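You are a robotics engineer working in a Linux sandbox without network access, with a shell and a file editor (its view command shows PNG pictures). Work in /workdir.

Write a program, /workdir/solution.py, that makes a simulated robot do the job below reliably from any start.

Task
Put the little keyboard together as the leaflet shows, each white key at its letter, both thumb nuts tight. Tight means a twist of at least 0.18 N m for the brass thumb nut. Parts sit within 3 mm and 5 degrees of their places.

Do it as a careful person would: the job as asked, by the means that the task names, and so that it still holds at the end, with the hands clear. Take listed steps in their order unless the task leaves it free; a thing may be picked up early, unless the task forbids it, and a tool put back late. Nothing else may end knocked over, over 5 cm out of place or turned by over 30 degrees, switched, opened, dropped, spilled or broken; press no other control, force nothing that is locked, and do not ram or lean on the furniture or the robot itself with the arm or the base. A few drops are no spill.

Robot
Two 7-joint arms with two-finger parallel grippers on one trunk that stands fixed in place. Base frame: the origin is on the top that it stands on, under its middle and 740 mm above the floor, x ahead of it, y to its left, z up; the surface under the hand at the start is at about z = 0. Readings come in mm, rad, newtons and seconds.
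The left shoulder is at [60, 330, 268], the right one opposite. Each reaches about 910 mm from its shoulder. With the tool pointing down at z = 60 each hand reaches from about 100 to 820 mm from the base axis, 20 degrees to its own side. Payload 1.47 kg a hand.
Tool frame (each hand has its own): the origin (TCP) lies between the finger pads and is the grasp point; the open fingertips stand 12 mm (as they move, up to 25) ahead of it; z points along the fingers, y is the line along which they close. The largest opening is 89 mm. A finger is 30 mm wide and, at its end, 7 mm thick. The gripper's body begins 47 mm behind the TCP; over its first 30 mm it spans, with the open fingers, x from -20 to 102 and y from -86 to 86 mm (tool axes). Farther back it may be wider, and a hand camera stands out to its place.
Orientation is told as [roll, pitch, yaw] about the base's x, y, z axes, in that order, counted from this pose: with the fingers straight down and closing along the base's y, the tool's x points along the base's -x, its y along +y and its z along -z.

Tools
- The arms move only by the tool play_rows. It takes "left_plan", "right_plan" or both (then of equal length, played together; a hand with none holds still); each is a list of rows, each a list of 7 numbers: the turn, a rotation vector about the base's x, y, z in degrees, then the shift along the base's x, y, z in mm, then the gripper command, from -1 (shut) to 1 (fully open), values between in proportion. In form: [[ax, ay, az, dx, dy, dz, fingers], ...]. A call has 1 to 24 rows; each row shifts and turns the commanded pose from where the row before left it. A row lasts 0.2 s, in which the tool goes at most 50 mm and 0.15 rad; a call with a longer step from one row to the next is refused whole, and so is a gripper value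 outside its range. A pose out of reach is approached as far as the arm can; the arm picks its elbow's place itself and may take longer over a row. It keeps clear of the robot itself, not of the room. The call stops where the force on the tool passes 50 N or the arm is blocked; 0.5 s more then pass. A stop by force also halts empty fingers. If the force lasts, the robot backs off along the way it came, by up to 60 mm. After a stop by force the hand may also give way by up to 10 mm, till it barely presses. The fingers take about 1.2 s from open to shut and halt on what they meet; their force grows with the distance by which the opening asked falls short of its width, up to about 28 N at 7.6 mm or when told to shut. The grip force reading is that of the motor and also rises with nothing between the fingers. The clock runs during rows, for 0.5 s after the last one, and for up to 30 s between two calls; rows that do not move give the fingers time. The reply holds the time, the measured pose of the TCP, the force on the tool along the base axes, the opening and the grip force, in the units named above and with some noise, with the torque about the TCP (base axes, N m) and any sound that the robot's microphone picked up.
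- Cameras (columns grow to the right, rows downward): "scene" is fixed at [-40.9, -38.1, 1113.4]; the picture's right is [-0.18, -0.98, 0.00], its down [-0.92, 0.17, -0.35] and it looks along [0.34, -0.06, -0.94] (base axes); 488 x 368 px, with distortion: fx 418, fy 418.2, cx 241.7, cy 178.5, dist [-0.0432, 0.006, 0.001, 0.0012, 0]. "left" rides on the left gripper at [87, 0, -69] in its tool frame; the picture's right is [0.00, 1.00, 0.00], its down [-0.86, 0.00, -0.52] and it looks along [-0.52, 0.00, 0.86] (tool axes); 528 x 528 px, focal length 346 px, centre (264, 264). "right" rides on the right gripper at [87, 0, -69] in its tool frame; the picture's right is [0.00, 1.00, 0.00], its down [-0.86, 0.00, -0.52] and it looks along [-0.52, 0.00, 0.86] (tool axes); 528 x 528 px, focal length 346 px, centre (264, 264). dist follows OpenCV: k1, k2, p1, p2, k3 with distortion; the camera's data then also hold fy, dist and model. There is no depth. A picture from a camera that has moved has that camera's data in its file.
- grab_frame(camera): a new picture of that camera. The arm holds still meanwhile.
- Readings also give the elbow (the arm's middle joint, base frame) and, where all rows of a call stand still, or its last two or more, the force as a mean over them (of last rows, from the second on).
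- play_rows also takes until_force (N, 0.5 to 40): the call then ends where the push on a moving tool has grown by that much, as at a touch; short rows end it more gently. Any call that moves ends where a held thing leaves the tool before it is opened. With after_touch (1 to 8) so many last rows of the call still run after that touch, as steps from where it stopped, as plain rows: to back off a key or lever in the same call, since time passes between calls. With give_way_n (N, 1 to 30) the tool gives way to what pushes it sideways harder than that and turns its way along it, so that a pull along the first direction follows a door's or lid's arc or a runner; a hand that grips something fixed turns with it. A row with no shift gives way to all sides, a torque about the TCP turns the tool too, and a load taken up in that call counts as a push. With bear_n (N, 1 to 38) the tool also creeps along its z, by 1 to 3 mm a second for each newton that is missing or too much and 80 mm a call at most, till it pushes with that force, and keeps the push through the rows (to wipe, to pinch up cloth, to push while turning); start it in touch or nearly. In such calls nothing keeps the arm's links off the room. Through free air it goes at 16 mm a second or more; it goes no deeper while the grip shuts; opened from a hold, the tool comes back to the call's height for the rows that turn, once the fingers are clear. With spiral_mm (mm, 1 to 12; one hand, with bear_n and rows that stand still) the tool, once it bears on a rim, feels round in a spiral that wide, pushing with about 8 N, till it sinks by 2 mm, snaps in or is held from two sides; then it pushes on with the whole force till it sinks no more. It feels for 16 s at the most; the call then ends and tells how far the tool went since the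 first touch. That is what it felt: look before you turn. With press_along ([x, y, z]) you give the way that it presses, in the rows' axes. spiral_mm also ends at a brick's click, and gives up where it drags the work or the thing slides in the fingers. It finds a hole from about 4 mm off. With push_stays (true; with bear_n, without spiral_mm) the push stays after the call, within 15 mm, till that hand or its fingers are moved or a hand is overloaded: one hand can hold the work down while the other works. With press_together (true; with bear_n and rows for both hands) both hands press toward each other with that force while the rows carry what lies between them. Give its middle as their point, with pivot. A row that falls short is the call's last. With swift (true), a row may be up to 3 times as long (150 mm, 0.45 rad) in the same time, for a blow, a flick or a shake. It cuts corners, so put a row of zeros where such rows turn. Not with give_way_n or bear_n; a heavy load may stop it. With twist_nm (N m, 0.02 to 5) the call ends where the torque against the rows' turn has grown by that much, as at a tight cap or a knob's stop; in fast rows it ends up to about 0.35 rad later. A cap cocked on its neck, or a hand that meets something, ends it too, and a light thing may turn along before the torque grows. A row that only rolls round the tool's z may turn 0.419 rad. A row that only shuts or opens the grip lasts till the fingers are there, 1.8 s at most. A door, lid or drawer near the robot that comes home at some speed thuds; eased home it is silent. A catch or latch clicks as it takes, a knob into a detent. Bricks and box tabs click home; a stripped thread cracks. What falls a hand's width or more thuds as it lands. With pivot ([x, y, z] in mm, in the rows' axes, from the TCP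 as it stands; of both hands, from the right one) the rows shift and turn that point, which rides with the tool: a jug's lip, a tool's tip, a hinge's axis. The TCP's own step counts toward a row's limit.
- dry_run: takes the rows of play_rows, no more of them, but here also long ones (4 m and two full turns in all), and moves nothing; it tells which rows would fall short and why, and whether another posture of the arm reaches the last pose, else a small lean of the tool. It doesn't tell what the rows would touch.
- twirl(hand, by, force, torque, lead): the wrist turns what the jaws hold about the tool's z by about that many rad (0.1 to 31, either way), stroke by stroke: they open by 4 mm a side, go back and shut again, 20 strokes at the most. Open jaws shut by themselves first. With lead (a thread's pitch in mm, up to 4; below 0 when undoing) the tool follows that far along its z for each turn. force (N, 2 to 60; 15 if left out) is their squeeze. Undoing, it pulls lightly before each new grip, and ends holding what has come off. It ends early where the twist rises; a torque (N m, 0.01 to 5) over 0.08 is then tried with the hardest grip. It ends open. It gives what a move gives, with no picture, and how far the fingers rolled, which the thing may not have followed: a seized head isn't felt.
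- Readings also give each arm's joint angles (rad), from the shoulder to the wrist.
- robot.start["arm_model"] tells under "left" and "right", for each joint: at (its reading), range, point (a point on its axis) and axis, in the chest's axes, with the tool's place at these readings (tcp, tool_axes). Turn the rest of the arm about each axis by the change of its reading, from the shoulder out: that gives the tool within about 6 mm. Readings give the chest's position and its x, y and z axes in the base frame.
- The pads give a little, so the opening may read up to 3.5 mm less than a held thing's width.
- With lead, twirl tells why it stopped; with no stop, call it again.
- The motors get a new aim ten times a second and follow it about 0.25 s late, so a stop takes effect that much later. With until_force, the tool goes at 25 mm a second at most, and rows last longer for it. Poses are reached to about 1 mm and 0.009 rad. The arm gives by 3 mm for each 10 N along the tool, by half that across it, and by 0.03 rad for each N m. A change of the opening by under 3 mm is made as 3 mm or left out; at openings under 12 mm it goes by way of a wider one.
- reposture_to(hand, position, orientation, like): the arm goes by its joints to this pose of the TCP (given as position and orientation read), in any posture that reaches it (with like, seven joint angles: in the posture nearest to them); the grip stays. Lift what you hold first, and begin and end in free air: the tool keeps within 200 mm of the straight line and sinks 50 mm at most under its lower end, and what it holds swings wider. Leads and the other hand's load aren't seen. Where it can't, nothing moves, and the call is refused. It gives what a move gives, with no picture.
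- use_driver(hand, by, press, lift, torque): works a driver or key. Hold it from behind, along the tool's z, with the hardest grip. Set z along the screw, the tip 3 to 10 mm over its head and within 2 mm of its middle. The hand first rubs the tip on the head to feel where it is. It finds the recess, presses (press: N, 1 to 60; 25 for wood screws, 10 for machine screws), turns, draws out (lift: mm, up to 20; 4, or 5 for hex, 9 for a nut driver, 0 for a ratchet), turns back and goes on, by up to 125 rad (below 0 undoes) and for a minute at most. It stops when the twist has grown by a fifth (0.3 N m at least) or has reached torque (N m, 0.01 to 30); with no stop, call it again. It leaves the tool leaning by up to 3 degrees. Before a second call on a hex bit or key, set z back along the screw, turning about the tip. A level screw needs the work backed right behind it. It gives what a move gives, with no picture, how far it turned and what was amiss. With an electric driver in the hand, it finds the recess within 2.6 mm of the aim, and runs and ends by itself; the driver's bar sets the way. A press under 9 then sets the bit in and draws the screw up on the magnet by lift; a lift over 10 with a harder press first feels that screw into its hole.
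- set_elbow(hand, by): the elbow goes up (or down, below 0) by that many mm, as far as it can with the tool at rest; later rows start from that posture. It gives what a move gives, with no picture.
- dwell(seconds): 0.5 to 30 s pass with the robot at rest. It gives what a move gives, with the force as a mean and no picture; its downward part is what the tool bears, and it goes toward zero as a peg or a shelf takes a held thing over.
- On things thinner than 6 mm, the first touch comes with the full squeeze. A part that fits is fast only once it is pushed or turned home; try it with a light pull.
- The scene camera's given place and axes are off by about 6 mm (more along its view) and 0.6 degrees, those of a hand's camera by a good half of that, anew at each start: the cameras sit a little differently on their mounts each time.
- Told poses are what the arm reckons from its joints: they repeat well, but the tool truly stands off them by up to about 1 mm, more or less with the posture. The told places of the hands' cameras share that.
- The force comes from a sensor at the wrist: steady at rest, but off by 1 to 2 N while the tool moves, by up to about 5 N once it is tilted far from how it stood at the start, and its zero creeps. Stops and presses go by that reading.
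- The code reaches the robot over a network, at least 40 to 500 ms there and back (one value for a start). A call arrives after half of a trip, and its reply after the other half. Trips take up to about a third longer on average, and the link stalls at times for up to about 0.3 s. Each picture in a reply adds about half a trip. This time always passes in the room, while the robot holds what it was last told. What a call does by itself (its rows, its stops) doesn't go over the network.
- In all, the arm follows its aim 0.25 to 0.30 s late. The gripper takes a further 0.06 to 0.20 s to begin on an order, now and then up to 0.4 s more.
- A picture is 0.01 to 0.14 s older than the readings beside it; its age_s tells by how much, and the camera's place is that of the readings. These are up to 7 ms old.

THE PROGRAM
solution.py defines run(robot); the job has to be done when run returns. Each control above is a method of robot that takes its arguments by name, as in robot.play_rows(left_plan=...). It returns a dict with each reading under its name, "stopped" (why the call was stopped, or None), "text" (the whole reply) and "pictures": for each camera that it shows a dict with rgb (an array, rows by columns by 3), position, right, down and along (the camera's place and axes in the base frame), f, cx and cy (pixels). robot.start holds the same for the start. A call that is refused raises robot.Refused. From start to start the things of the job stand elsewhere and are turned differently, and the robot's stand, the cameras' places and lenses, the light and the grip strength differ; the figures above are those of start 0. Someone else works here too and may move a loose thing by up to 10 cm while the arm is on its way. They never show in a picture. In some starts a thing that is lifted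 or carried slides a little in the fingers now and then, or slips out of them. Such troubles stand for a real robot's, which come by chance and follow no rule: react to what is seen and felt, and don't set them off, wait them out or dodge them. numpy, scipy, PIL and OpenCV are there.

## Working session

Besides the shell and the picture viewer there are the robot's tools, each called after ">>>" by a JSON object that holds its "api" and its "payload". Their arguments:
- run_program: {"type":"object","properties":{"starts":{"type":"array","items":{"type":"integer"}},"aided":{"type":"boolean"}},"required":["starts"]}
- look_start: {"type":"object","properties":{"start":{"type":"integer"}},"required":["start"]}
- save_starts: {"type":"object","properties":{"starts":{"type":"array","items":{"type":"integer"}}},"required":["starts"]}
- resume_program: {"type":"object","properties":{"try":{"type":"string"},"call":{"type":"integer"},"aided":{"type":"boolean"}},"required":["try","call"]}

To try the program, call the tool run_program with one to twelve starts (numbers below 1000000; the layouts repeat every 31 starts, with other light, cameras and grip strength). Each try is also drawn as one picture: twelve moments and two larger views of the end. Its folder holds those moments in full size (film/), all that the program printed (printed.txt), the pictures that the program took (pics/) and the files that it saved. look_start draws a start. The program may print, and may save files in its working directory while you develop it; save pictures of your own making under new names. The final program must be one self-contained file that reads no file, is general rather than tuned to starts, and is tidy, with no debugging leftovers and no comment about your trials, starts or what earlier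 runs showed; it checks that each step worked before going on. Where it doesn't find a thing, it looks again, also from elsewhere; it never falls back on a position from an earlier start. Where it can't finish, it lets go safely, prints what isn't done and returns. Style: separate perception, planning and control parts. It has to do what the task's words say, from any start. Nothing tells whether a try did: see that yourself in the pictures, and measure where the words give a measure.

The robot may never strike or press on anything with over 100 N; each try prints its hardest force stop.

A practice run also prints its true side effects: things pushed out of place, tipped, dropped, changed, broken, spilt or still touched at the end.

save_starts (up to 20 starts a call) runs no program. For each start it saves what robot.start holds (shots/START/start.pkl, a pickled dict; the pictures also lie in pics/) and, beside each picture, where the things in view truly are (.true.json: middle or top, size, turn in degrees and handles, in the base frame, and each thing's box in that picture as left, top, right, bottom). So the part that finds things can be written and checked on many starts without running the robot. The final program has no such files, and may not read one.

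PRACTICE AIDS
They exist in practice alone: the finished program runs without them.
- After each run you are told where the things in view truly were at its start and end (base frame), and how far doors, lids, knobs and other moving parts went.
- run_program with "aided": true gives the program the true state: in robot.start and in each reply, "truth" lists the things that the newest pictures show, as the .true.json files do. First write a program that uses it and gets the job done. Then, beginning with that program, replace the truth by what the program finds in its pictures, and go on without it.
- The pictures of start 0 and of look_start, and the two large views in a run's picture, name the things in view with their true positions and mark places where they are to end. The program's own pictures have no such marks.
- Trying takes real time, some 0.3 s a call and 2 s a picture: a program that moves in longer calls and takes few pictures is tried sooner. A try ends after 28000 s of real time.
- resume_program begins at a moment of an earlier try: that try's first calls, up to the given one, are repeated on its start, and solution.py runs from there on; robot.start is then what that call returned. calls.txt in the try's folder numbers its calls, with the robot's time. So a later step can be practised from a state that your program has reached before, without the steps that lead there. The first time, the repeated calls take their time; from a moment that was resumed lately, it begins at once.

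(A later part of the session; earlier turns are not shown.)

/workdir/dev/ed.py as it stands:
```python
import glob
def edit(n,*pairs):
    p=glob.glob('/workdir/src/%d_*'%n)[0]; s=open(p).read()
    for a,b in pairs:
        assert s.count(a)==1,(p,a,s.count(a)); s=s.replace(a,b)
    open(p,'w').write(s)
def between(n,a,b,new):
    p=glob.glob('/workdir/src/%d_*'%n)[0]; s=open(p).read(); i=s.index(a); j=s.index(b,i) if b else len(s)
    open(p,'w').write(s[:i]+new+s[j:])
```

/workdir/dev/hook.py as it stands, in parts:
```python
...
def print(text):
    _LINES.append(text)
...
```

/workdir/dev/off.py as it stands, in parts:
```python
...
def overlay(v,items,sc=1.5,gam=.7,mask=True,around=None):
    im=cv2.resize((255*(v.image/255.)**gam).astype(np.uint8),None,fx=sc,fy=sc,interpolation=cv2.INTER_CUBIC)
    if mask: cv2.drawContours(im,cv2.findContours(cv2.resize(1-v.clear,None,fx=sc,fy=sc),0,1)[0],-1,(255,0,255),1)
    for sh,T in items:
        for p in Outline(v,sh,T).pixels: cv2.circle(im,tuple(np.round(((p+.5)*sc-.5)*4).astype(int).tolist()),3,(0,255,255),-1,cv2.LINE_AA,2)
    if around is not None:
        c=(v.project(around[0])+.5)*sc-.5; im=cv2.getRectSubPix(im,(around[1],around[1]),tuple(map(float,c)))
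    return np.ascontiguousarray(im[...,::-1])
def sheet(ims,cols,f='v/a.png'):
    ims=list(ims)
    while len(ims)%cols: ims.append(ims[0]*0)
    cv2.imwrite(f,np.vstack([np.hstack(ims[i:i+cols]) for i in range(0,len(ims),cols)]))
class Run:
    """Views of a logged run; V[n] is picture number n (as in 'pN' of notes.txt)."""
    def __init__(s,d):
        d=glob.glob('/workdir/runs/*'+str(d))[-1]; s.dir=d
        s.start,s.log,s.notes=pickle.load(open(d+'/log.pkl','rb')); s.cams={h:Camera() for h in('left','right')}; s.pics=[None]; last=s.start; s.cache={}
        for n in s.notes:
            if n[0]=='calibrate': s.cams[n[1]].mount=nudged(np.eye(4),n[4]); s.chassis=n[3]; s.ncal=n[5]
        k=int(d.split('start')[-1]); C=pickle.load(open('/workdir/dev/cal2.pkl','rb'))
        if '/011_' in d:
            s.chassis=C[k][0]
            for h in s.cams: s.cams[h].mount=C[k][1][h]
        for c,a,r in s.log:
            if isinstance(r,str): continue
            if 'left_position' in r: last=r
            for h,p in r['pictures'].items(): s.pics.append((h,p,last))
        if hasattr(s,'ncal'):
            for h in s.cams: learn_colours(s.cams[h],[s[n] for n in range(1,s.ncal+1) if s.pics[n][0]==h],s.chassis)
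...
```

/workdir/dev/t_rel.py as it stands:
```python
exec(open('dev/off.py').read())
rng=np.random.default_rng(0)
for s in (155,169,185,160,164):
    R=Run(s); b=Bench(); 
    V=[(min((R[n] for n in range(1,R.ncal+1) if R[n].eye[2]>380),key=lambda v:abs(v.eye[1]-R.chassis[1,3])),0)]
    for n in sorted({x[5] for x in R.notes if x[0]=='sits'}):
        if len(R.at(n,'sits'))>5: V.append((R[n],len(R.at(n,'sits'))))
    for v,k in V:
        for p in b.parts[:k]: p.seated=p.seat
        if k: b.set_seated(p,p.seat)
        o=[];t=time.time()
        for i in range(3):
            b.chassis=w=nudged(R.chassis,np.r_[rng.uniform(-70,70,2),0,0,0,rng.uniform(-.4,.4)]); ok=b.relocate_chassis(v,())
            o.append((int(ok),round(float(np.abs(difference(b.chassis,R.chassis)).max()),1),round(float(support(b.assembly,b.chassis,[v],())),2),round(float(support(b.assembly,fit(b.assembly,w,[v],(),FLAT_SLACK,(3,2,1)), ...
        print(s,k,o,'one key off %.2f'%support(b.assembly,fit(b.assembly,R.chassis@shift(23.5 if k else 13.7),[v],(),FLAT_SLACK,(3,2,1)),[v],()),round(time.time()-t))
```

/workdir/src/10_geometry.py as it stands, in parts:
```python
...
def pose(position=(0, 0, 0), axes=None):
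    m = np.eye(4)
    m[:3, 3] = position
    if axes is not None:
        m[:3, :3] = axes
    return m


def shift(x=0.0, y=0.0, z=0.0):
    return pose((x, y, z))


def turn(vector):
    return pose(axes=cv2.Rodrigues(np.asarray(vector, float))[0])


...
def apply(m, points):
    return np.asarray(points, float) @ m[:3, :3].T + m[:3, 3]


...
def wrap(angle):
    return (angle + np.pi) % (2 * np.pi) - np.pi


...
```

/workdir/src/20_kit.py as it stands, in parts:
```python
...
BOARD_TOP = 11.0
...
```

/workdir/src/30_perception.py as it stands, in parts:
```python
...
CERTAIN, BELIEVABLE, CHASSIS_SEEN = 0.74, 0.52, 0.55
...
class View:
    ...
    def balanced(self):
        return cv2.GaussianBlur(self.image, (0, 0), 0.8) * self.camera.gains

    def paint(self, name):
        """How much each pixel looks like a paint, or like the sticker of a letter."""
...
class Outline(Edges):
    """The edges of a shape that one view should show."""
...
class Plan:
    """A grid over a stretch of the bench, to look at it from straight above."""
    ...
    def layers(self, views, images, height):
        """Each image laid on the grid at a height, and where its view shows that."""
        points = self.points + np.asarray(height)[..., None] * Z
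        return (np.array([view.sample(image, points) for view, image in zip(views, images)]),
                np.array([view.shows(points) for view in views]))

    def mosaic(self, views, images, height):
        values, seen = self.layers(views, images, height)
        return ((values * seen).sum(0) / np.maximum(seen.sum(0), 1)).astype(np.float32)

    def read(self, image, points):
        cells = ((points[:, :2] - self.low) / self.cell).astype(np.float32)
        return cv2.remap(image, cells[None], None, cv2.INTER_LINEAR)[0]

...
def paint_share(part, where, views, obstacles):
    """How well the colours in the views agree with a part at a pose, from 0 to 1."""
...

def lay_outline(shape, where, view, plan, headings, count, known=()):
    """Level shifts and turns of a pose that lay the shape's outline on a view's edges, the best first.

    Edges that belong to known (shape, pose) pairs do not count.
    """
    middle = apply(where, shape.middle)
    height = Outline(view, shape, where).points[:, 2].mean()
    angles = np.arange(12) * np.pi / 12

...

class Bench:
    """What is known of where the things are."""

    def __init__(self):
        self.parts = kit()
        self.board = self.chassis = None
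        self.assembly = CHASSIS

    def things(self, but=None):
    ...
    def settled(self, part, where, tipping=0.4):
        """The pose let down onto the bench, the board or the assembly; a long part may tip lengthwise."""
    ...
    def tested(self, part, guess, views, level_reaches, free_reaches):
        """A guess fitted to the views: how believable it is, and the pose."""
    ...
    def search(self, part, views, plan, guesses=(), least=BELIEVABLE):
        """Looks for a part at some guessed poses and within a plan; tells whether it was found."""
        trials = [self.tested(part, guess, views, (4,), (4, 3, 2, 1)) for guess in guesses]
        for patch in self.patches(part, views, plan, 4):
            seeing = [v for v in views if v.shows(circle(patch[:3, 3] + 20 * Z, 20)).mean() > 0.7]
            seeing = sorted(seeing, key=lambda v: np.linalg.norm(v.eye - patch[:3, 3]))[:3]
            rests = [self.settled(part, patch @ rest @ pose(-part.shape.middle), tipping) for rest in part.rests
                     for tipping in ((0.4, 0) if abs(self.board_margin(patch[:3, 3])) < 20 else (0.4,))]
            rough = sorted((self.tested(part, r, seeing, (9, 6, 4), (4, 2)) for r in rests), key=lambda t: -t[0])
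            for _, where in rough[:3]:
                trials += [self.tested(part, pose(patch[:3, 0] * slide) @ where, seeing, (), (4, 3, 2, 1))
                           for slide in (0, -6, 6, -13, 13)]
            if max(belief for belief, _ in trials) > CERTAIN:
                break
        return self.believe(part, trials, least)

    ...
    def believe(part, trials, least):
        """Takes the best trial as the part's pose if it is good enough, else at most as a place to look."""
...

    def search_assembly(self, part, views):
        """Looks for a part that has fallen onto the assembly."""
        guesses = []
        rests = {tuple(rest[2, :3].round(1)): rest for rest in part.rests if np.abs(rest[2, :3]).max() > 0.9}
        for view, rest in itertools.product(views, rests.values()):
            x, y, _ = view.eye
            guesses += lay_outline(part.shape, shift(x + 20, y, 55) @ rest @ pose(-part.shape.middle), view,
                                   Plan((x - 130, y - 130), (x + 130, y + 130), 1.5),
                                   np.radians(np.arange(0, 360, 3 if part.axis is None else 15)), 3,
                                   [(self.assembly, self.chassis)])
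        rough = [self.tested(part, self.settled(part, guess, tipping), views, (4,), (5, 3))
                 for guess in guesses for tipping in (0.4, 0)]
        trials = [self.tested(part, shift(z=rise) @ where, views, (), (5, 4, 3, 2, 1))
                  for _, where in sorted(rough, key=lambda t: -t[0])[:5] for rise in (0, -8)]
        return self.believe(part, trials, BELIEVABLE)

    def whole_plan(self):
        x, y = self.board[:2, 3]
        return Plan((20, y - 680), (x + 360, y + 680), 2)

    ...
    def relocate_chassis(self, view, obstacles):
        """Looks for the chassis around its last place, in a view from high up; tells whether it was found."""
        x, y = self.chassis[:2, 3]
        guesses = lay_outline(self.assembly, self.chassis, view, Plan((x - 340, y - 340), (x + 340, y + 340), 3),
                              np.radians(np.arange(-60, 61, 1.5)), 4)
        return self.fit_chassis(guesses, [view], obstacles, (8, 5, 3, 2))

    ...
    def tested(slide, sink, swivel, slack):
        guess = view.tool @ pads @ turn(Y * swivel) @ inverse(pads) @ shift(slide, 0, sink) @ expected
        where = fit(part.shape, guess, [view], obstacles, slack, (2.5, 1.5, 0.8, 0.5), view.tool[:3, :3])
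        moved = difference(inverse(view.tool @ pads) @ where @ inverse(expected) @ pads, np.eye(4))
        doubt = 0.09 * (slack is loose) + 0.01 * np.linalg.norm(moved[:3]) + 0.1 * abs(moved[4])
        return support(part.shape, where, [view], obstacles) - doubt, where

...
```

```bash
cd /workdir; cat > /tmp/e.py <<'EOF'
import sys; sys.path.insert(0,'/workdir/dev')
from ed import *
between(30,'def lay_outline(','class Bench:','''class EdgeMap:
    """A view's edges by the way in which they run, laid on a plan at some height."""

    angles = np.arange(12) * np.pi / 12

    def __init__(self, view, plan, height):
        self.view, self.plan, self.height = view, plan, height
        (picture,), (seen,) = plan.layers([view], [np.log(view.balanced() + 25)], height)
        down, right = np.gradient(picture, axis=(0, 1))
        across = np.array([np.linalg.norm(down * np.cos(a) - right * np.sin(a), axis=2) for a in self.angles])
        self.edges = (seen * np.clip((across - 3 * np.roll(across, 6, 0)) / 0.08, 0, 1)).astype(np.float32)

    def cells(self, points):
        eye = self.view.eye
        places = eye + (points - eye) * (self.height - eye[2]) / (points[:, 2:] - eye[2])
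        return (places[:, :2] - self.plan.low) / self.plan.cell

    def trace(self, shape, where):
        """The index of the angle, the column and the row for each point of a shape's outline."""
        outline = Outline(self.view, shape, where)
        cells = self.cells(outline.points)
        along = self.cells(outline.points + outline.tangents) - cells
        ways = np.round(np.arctan2(along[:, 1], along[:, 0]) / self.angles[1]) % len(self.angles)
        return np.c_[ways, cells].round().astype(int)

    def erase(self, shape, where):
        for way, x, y in self.trace(shape, where).clip((0, 1, 1)):
            self.edges[np.arange(way - 1, way + 2) % len(self.angles), y - 1:y + 2, x - 1:x + 2] = 0

    def matches(self, shape, where, headings, count):
        """Level shifts and turns of a pose that lay the shape's outline on the edges, the best first."""
        middle, rim = apply(where, shape.middle), max(self.edges.shape)
        edges = [np.pad(cv2.GaussianBlur(layer, (0, 0), 0.8), rim) for layer in self.edges]
        corner = np.r_[0, rim - (middle[:2] - self.plan.low) / self.plan.cell].round().astype(int)
        _, rows, columns = self.edges.shape
        peaks = []
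        for angle in headings:
            trace = self.trace(shape, pose(middle) @ turn(Z * angle) @ pose(-middle) @ where) + corner
            trace = trace[::1 + len(trace) // 300]
            response = sum(edges[way][y:y + rows, x:x + columns] for way, x, y in trace) / len(trace)
            tops = (response == cv2.dilate(response, np.ones((9, 9)))) & (response > 0.7 * response.max())
            peaks += [(merit, place, angle) for merit, place in zip(response[tops], self.plan.points[tops])]
        found = []
        for _, place, angle in sorted(peaks, key=lambda p: -p[0]):
            if len(found) < count and all(np.linalg.norm(place - p) > 12 or abs(wrap(angle - a)) > 2 for p, a in found):
                found.append((place, angle))
        return [pose(place + Z * middle[2]) @ turn(Z * angle) @ pose(-middle) @ where for place, angle in found]


''')
between(30,'    def search_assembly(','    def whole_plan(','''    def search_assembly(self, part, views):
        """Looks for a part that has fallen onto the assembly, in views from straight above."""
        rests = {tuple(rest[2, :3].round(1)): rest for rest in part.rests if np.abs(rest[2, :3]).max() > 0.9}
        headings, guesses = np.radians(np.arange(0, 360, 3 if part.axis is None else 15)), []
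        for view in views:
            x, y, _ = view.eye
            edges = EdgeMap(view, Plan((x - 130, y - 130), (x + 130, y + 130), 1.5), ON_THE_KEYS)
            edges.erase(self.assembly, self.chassis)
            for rest in rests.values():
                guesses += edges.matches(part.shape, shift(x + 20, y, ON_THE_KEYS) @ rest @ pose(-part.shape.middle),
                                         headings, 6)
        rough = [self.tested(part, self.settled(part, guess), views, (), (6, 4, 3)) for guess in guesses
                 if paint_share(part, guess, views, ()) > 0.3]
        trials = [self.tested(part, shift(z=rise) @ where, views, (), (5, 4, 3, 2, 1))
                  for _, where in sorted(rough, key=lambda t: -t[0])[:6] for rise in (0, -8)]
        return self.believe(part, trials, BELIEVABLE)

''')
edit(30,('''        guesses = lay_outline(self.assembly, self.chassis, view, Plan((x - 340, y - 340), (x + 340, y + 340), 3),
                              np.radians(np.arange(-60, 61, 1.5)), 4)
''','''        edges = EdgeMap(view, Plan((x - 340, y - 340), (x + 340, y + 340), 3),
                        BOARD_TOP + self.assembly.points[:, 2].mean())
        guesses = edges.matches(self.assembly, self.chassis, np.radians(np.arange(-60, 61, 1.5)), 4)
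'''),('''GLINT = ''','''ON_THE_KEYS = 55.0  # about how high a part lies that has fallen onto the assembly
GLINT = '''))
EOF
python3 /tmp/e.py; cat > dev/t17.py <<'EOF'
exec(open('dev/off.py').read())
for s,ns,name,tr in ((1019,(113,125,136),'black key 1',(502,-100,56)),(1008,(100,112,123),'black key 2',(495,10,56))):
    R=Run('start%d'%s)
    for n in ns:
        b,P=R.bench(n); p=b.by[name]; p.last_seen=p.pose=None; t=time.time()
        ok=b.search_assembly(p,[R[n-1],R[n]]); print(s,n,ok,round(p.belief,2),None if p.last_seen is None else (apply(p.last_seen,p.shape.middle)-tr).round(),round(time.time()-t))
EOF
python3 dev/t17.py
```

```text
1019 113 True 0.63 [  7. 140.  -2.] 3
1019 125 True 0.55 [  8. 145.  -6.] 3
1019 136 True 0.54 [ 13. 169.  -2.] 3
1008 100 False 0.49 [ 16. 175.  -5.] 3
1008 112 False 0.51 [ 17. 184.  -6.] 3
1008 123 True 0.58 [ 15. 178.  -1.] 3
```

```bash
cd /workdir; cat > /tmp/t.py <<'EOF'
exec(open('dev/off.py').read())
ims=[]
for s,n,name,tr in ((1019,113,'black key 1',(502,-100,56)),(1008,100,'black key 2',(495,10,56))):
    R=Run('start%d'%s); b,P=R.bench(n); p=b.by[name]; v=R[n]; x,y,_=v.eye
    e=EdgeMap(v,Plan((x-130,y-130),(x+130,y+130),1.5),55); full=e.edges.max(0); e.erase(b.assembly,b.chassis)
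    best=[]
    for rest in p.rests:
      for a in range(-40,41,8):
        g=pose(tr)@turn(Z*np.radians(a))@rest@pose(-p.shape.middle); best.append(b.tested(p,g,[R[n-1],v],(),(6,4,3,2,1)))
    bl,w=max(best,key=lambda t:t[0]); print(bl,apply(w,p.shape.middle),w[2,:3])
    f=lambda m:cv2.resize(cv2.cvtColor((m.T[::-1,::-1]*255).astype(np.uint8),cv2.COLOR_GRAY2BGR),(500,500),interpolation=cv2.INTER_NEAREST)
    ims+=[overlay(v,[(p.shape,w)],2,around=(np.array(tr),500),mask=False),f(full),f(e.edges.max(0))]
sheet(ims,3)
EOF
python3 /tmp/t.py
```

```text
0.8048293075470858 [500.79288374 -98.29833032  56.40940959] [-0.99686325  0.05193818 -0.05971672]
0.800587001929096 [494.49695007   9.87313336  56.39435055] [-0.99814891  0.04785316  0.03753432]
```

View /workdir/v/a.png

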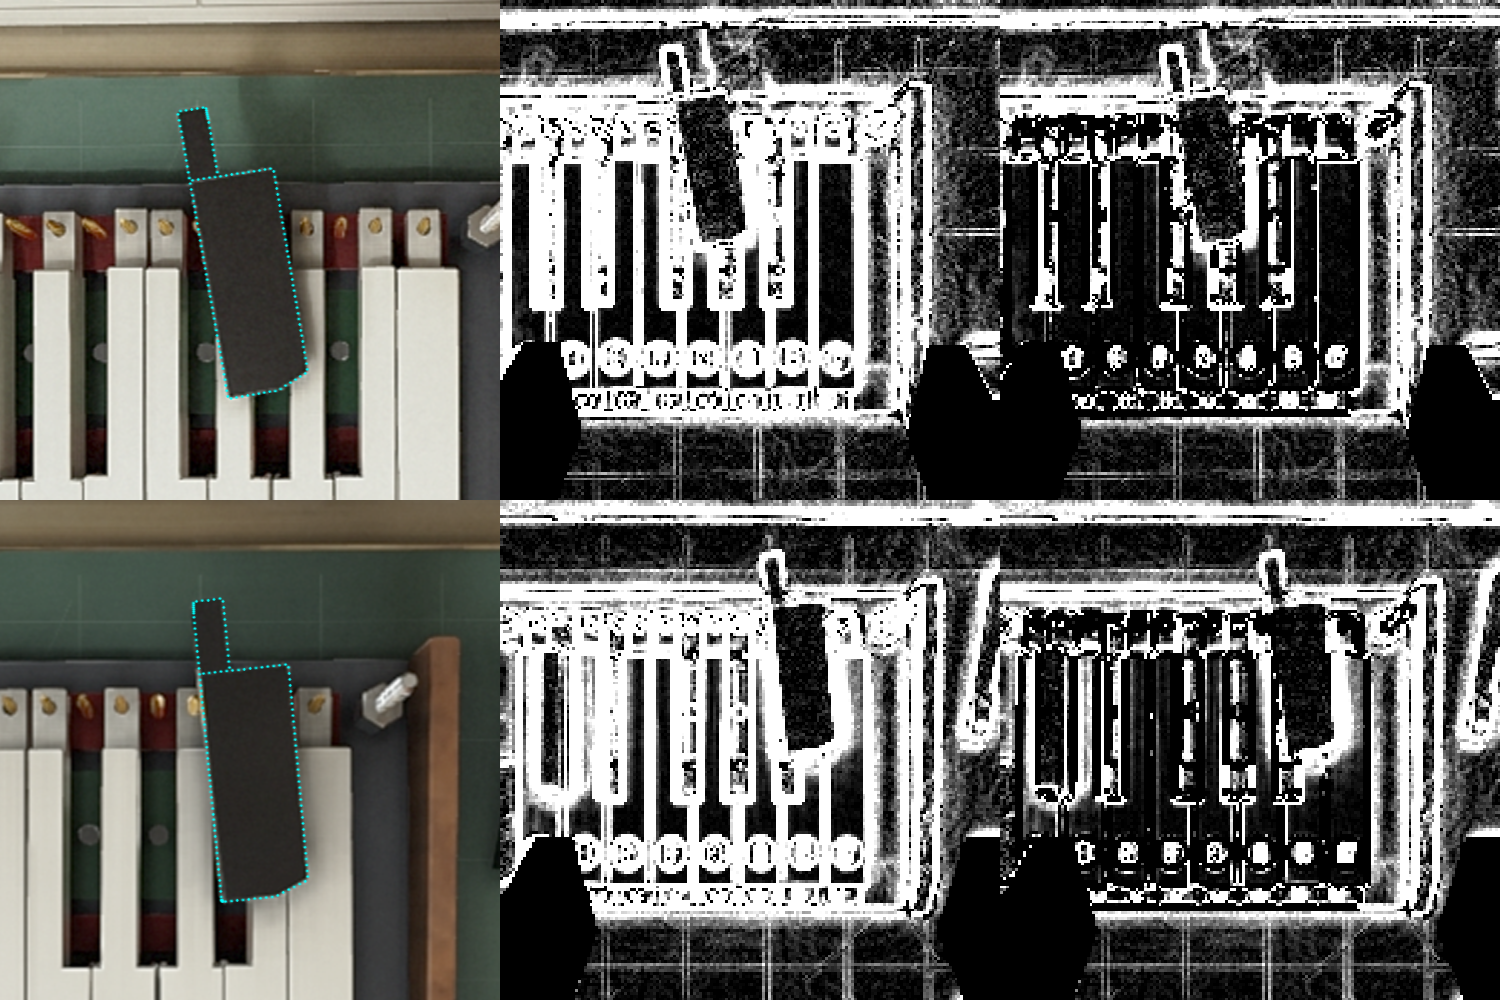

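```bash
cd /workdir; cat > /tmp/e.py <<'EOF'
import sys; sys.path.insert(0,'/workdir/dev')
from ed import *
edit(30,('''        self.edges = (seen * np.clip((across - 3 * np.roll(across, 6, 0)) / 0.08, 0, 1)).astype(np.float32)
''','''        crest = across.max(0) > 0.7 * cv2.dilate(across.max(0), np.ones((3, 3)))
        self.edges = (seen * crest * np.clip((across - 3 * np.roll(across, 6, 0)) / 0.1, 0, 1)).astype(np.float32)
        self.colour = np.zeros_like(self.edges[0])
'''),
('''    def matches(self, shape''','''    def ask_for(self, paint):
        """Makes it count that a shape is filled with a paint."""
        self.colour = self.plan.mosaic([self.view], [self.view.paint(paint)], self.height)

    def matches(self, shape'''),
('''            trace = self.trace(shape, pose(middle) @ turn(Z * angle) @ pose(-middle) @ where) + corner
            trace = trace[::1 + len(trace) // 300]
            response = sum(edges[way][y:y + rows, x:x + columns] for way, x, y in trace) / len(trace)
''','''            trace = self.trace(shape, pose(middle) @ turn(Z * angle) @ pose(-middle) @ where) + corner
            trace = trace[::1 + len(trace) // 300]
            inner = ((trace + trace.mean(0)) / 2).round().astype(int)
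            response = (np.mean([edges[way][y:y + rows, x:x + columns] for way, x, y in trace], 0)
                        * np.mean([colour[y:y + rows, x:x + columns] for _, x, y in inner[::3]], 0))
'''),
('''        corner = np.r_[0, rim''','''        colour = np.pad(self.colour, rim, "edge")
        corner = np.r_[0, rim'''),('self.colour = np.zeros_like(self.edges[0])','self.colour = np.ones_like(self.edges[0])'),
('''            edges.erase(self.assembly, self.chassis)
''','''            edges.erase(self.assembly, self.chassis)
            edges.ask_for(part.paint)
'''),
('''self.colour = self.plan.mosaic([self.view], [self.view.paint(paint)], self.height)''','''self.colour = self.plan.mosaic([self.view], [self.view.paint(paint)], self.height) * (1 - self.edges.max(0))'''),
('''that a shape is filled with a paint''','''that a shape is filled evenly with a paint'''),
(''' for guess in guesses
                 if paint_share(part, guess, views, ()) > 0.3]''',''' for guess in guesses]'''))
EOF
python3 /tmp/e.py; python3 dev/t17.py;  python3 dev/t_rel.py | cut -c1-100
```

```text
1019 113 False 0.48 [-24. 161.  -6.] 5
1019 125 True 0.8 [-1.  1.  0.] 4
1019 136 True 0.8 [-1.  2. -0.] 4
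1008 100 True 0.8 [-1. -0.  0.] 5
1008 112 True 0.81 [-0. -0. -0.] 5
1008 123 True 0.79 [-0.  0.  0.] 5
155 0 [(1, 1.2, 0.89, 0.24), (1, 1.2, 0.89, 0.17), (1, 1.2, 0.89, 0.24)] one key off 0.66 6
155 15 [(1, 0.8, 0.8, 0.22), (1, 0.8, 0.8, 0.18), (1, 0.8, 0.8, 0.17)] one key off 0.52 18
155 18 [(1, 1.1, 0.83, 0.19), (1, 1.1, 0.83, 0.19), (1, 1.1, 0.83, 0.23)] one key off 0.56 19
169 0 [(1, 0.5, 0.92, 0.35), (1, 0.5, 0.92, 0.36), (1, 0.5, 0.92, 0.34)] one key off 0.73 6
169 15 [(1, 0.1, 0.86, 0.41), (1, 0.1, 0.86, 0.34), (1, 0.1, 0.86, 0.42)] one key off 0.63 16
169 18 [(1, 0.3, 0.81, 0.31), (1, 0.3, 0.81, 0.28), (1, 0.3, 0.81, 0.26)] one key off 0.57 18
185 0 [(1, 1.1, 0.86, 0.24), (1, 1.1, 0.86, 0.2), (1, 1.1, 0.86, 0.23)] one key off 0.64 5
185 15 [(1, 0.9, 0.8, 0.27), (1, 0.9, 0.8, 0.12), (1, 0.9, 0.8, 0.19)] one key off 0.51 14
185 18 [(1, 1.3, 0.81, 0.2), (1, 1.3, 0.81, 0.21), (1, 1.3, 0.81, 0.17)] one key off 0.55 15
160 0 [(1, 1.1, 0.9, 0.28), (1, 1.1, 0.9, 0.3), (1, 1.1, 0.9, 0.19)] one key off 0.69 6
160 15 [(0, 65.5, 0.23, 0.24), (1, 0.5, 0.83, 0.23), (1, 0.5, 0.83, 0.27)] one key off 0.53 15
160 18 [(1, 0.9, 0.81, 0.23), (1, 0.9, 0.81, 0.23), (1, 0.9, 0.81, 0.26)] one key off 0.49 18
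164 0 [(1, 0.5, 0.87, 0.15), (1, 0.5, 0.87, 0.17), (1, 0.5, 0.87, 0.27)] one key off 0.67 6
164 15 [(1, 0.7, 0.77, 0.16), (1, 0.7, 0.77, 0.2), (1, 0.7, 0.77, 0.29)] one key off 0.51 13
```

```bash
cd /workdir; ls; ls src dev; wc -l src/*.py; cat dev/build.sh
```

```text
dev
pics
runs
shots
solution.py
src
start0
v
dev:
build.sh
cal0.pkl
cal2.pkl
ch.pkl
drop.py
e1.py
e2.py
e3.py
e4.py
e5.py
e6.py
ed.py
fing.py
fit0.py
fitch.py
fitparts.py
geo.py
hand.pkl
hook.py
kin0.py
let.pkl
lib0.py
m1.py
off.py
show.py
sift_cal.py
stat.py
t1.py
t10.py
t11.py
t12.py
t13.py
t14.py
t15.py
t16.py
t17.py
t2.py
t3.py
t4.py
t5.py
t6.py
t7.py
t8.py
t9.py
t_all.py
t_cal.py
t_cal2.py
t_find.py
t_hand.py
t_hand2.py
t_hand3.py
t_let.py
t_ph.py
t_plan.py
t_rel.py
tab.py
tab2.py

src:
10_geometry.py
20_kit.py
30_perception.py
40_kinematics.py
50_planning.py
60_control.py
70_job.py
  216 src/10_geometry.py
  308 src/20_kit.py
  711 src/30_perception.py
   75 src/40_kinematics.py
  213 src/50_planning.py
  161 src/60_control.py
  355 src/70_job.py
 2039 total
#!/bin/bash
# build.sh final | build.sh dev 'skip-expression'
cd /workdir
if [ "$1" = final ]; then cat src/*.py | grep -v '#DEV$' > solution.py
else (cat src/*.py dev/hook.py; echo "SKIP = lambda part: ${2:-False}") > solution.py; fi
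python3 -c "import ast;ast.parse(open('solution.py').read())" && wc -l solution.py
```

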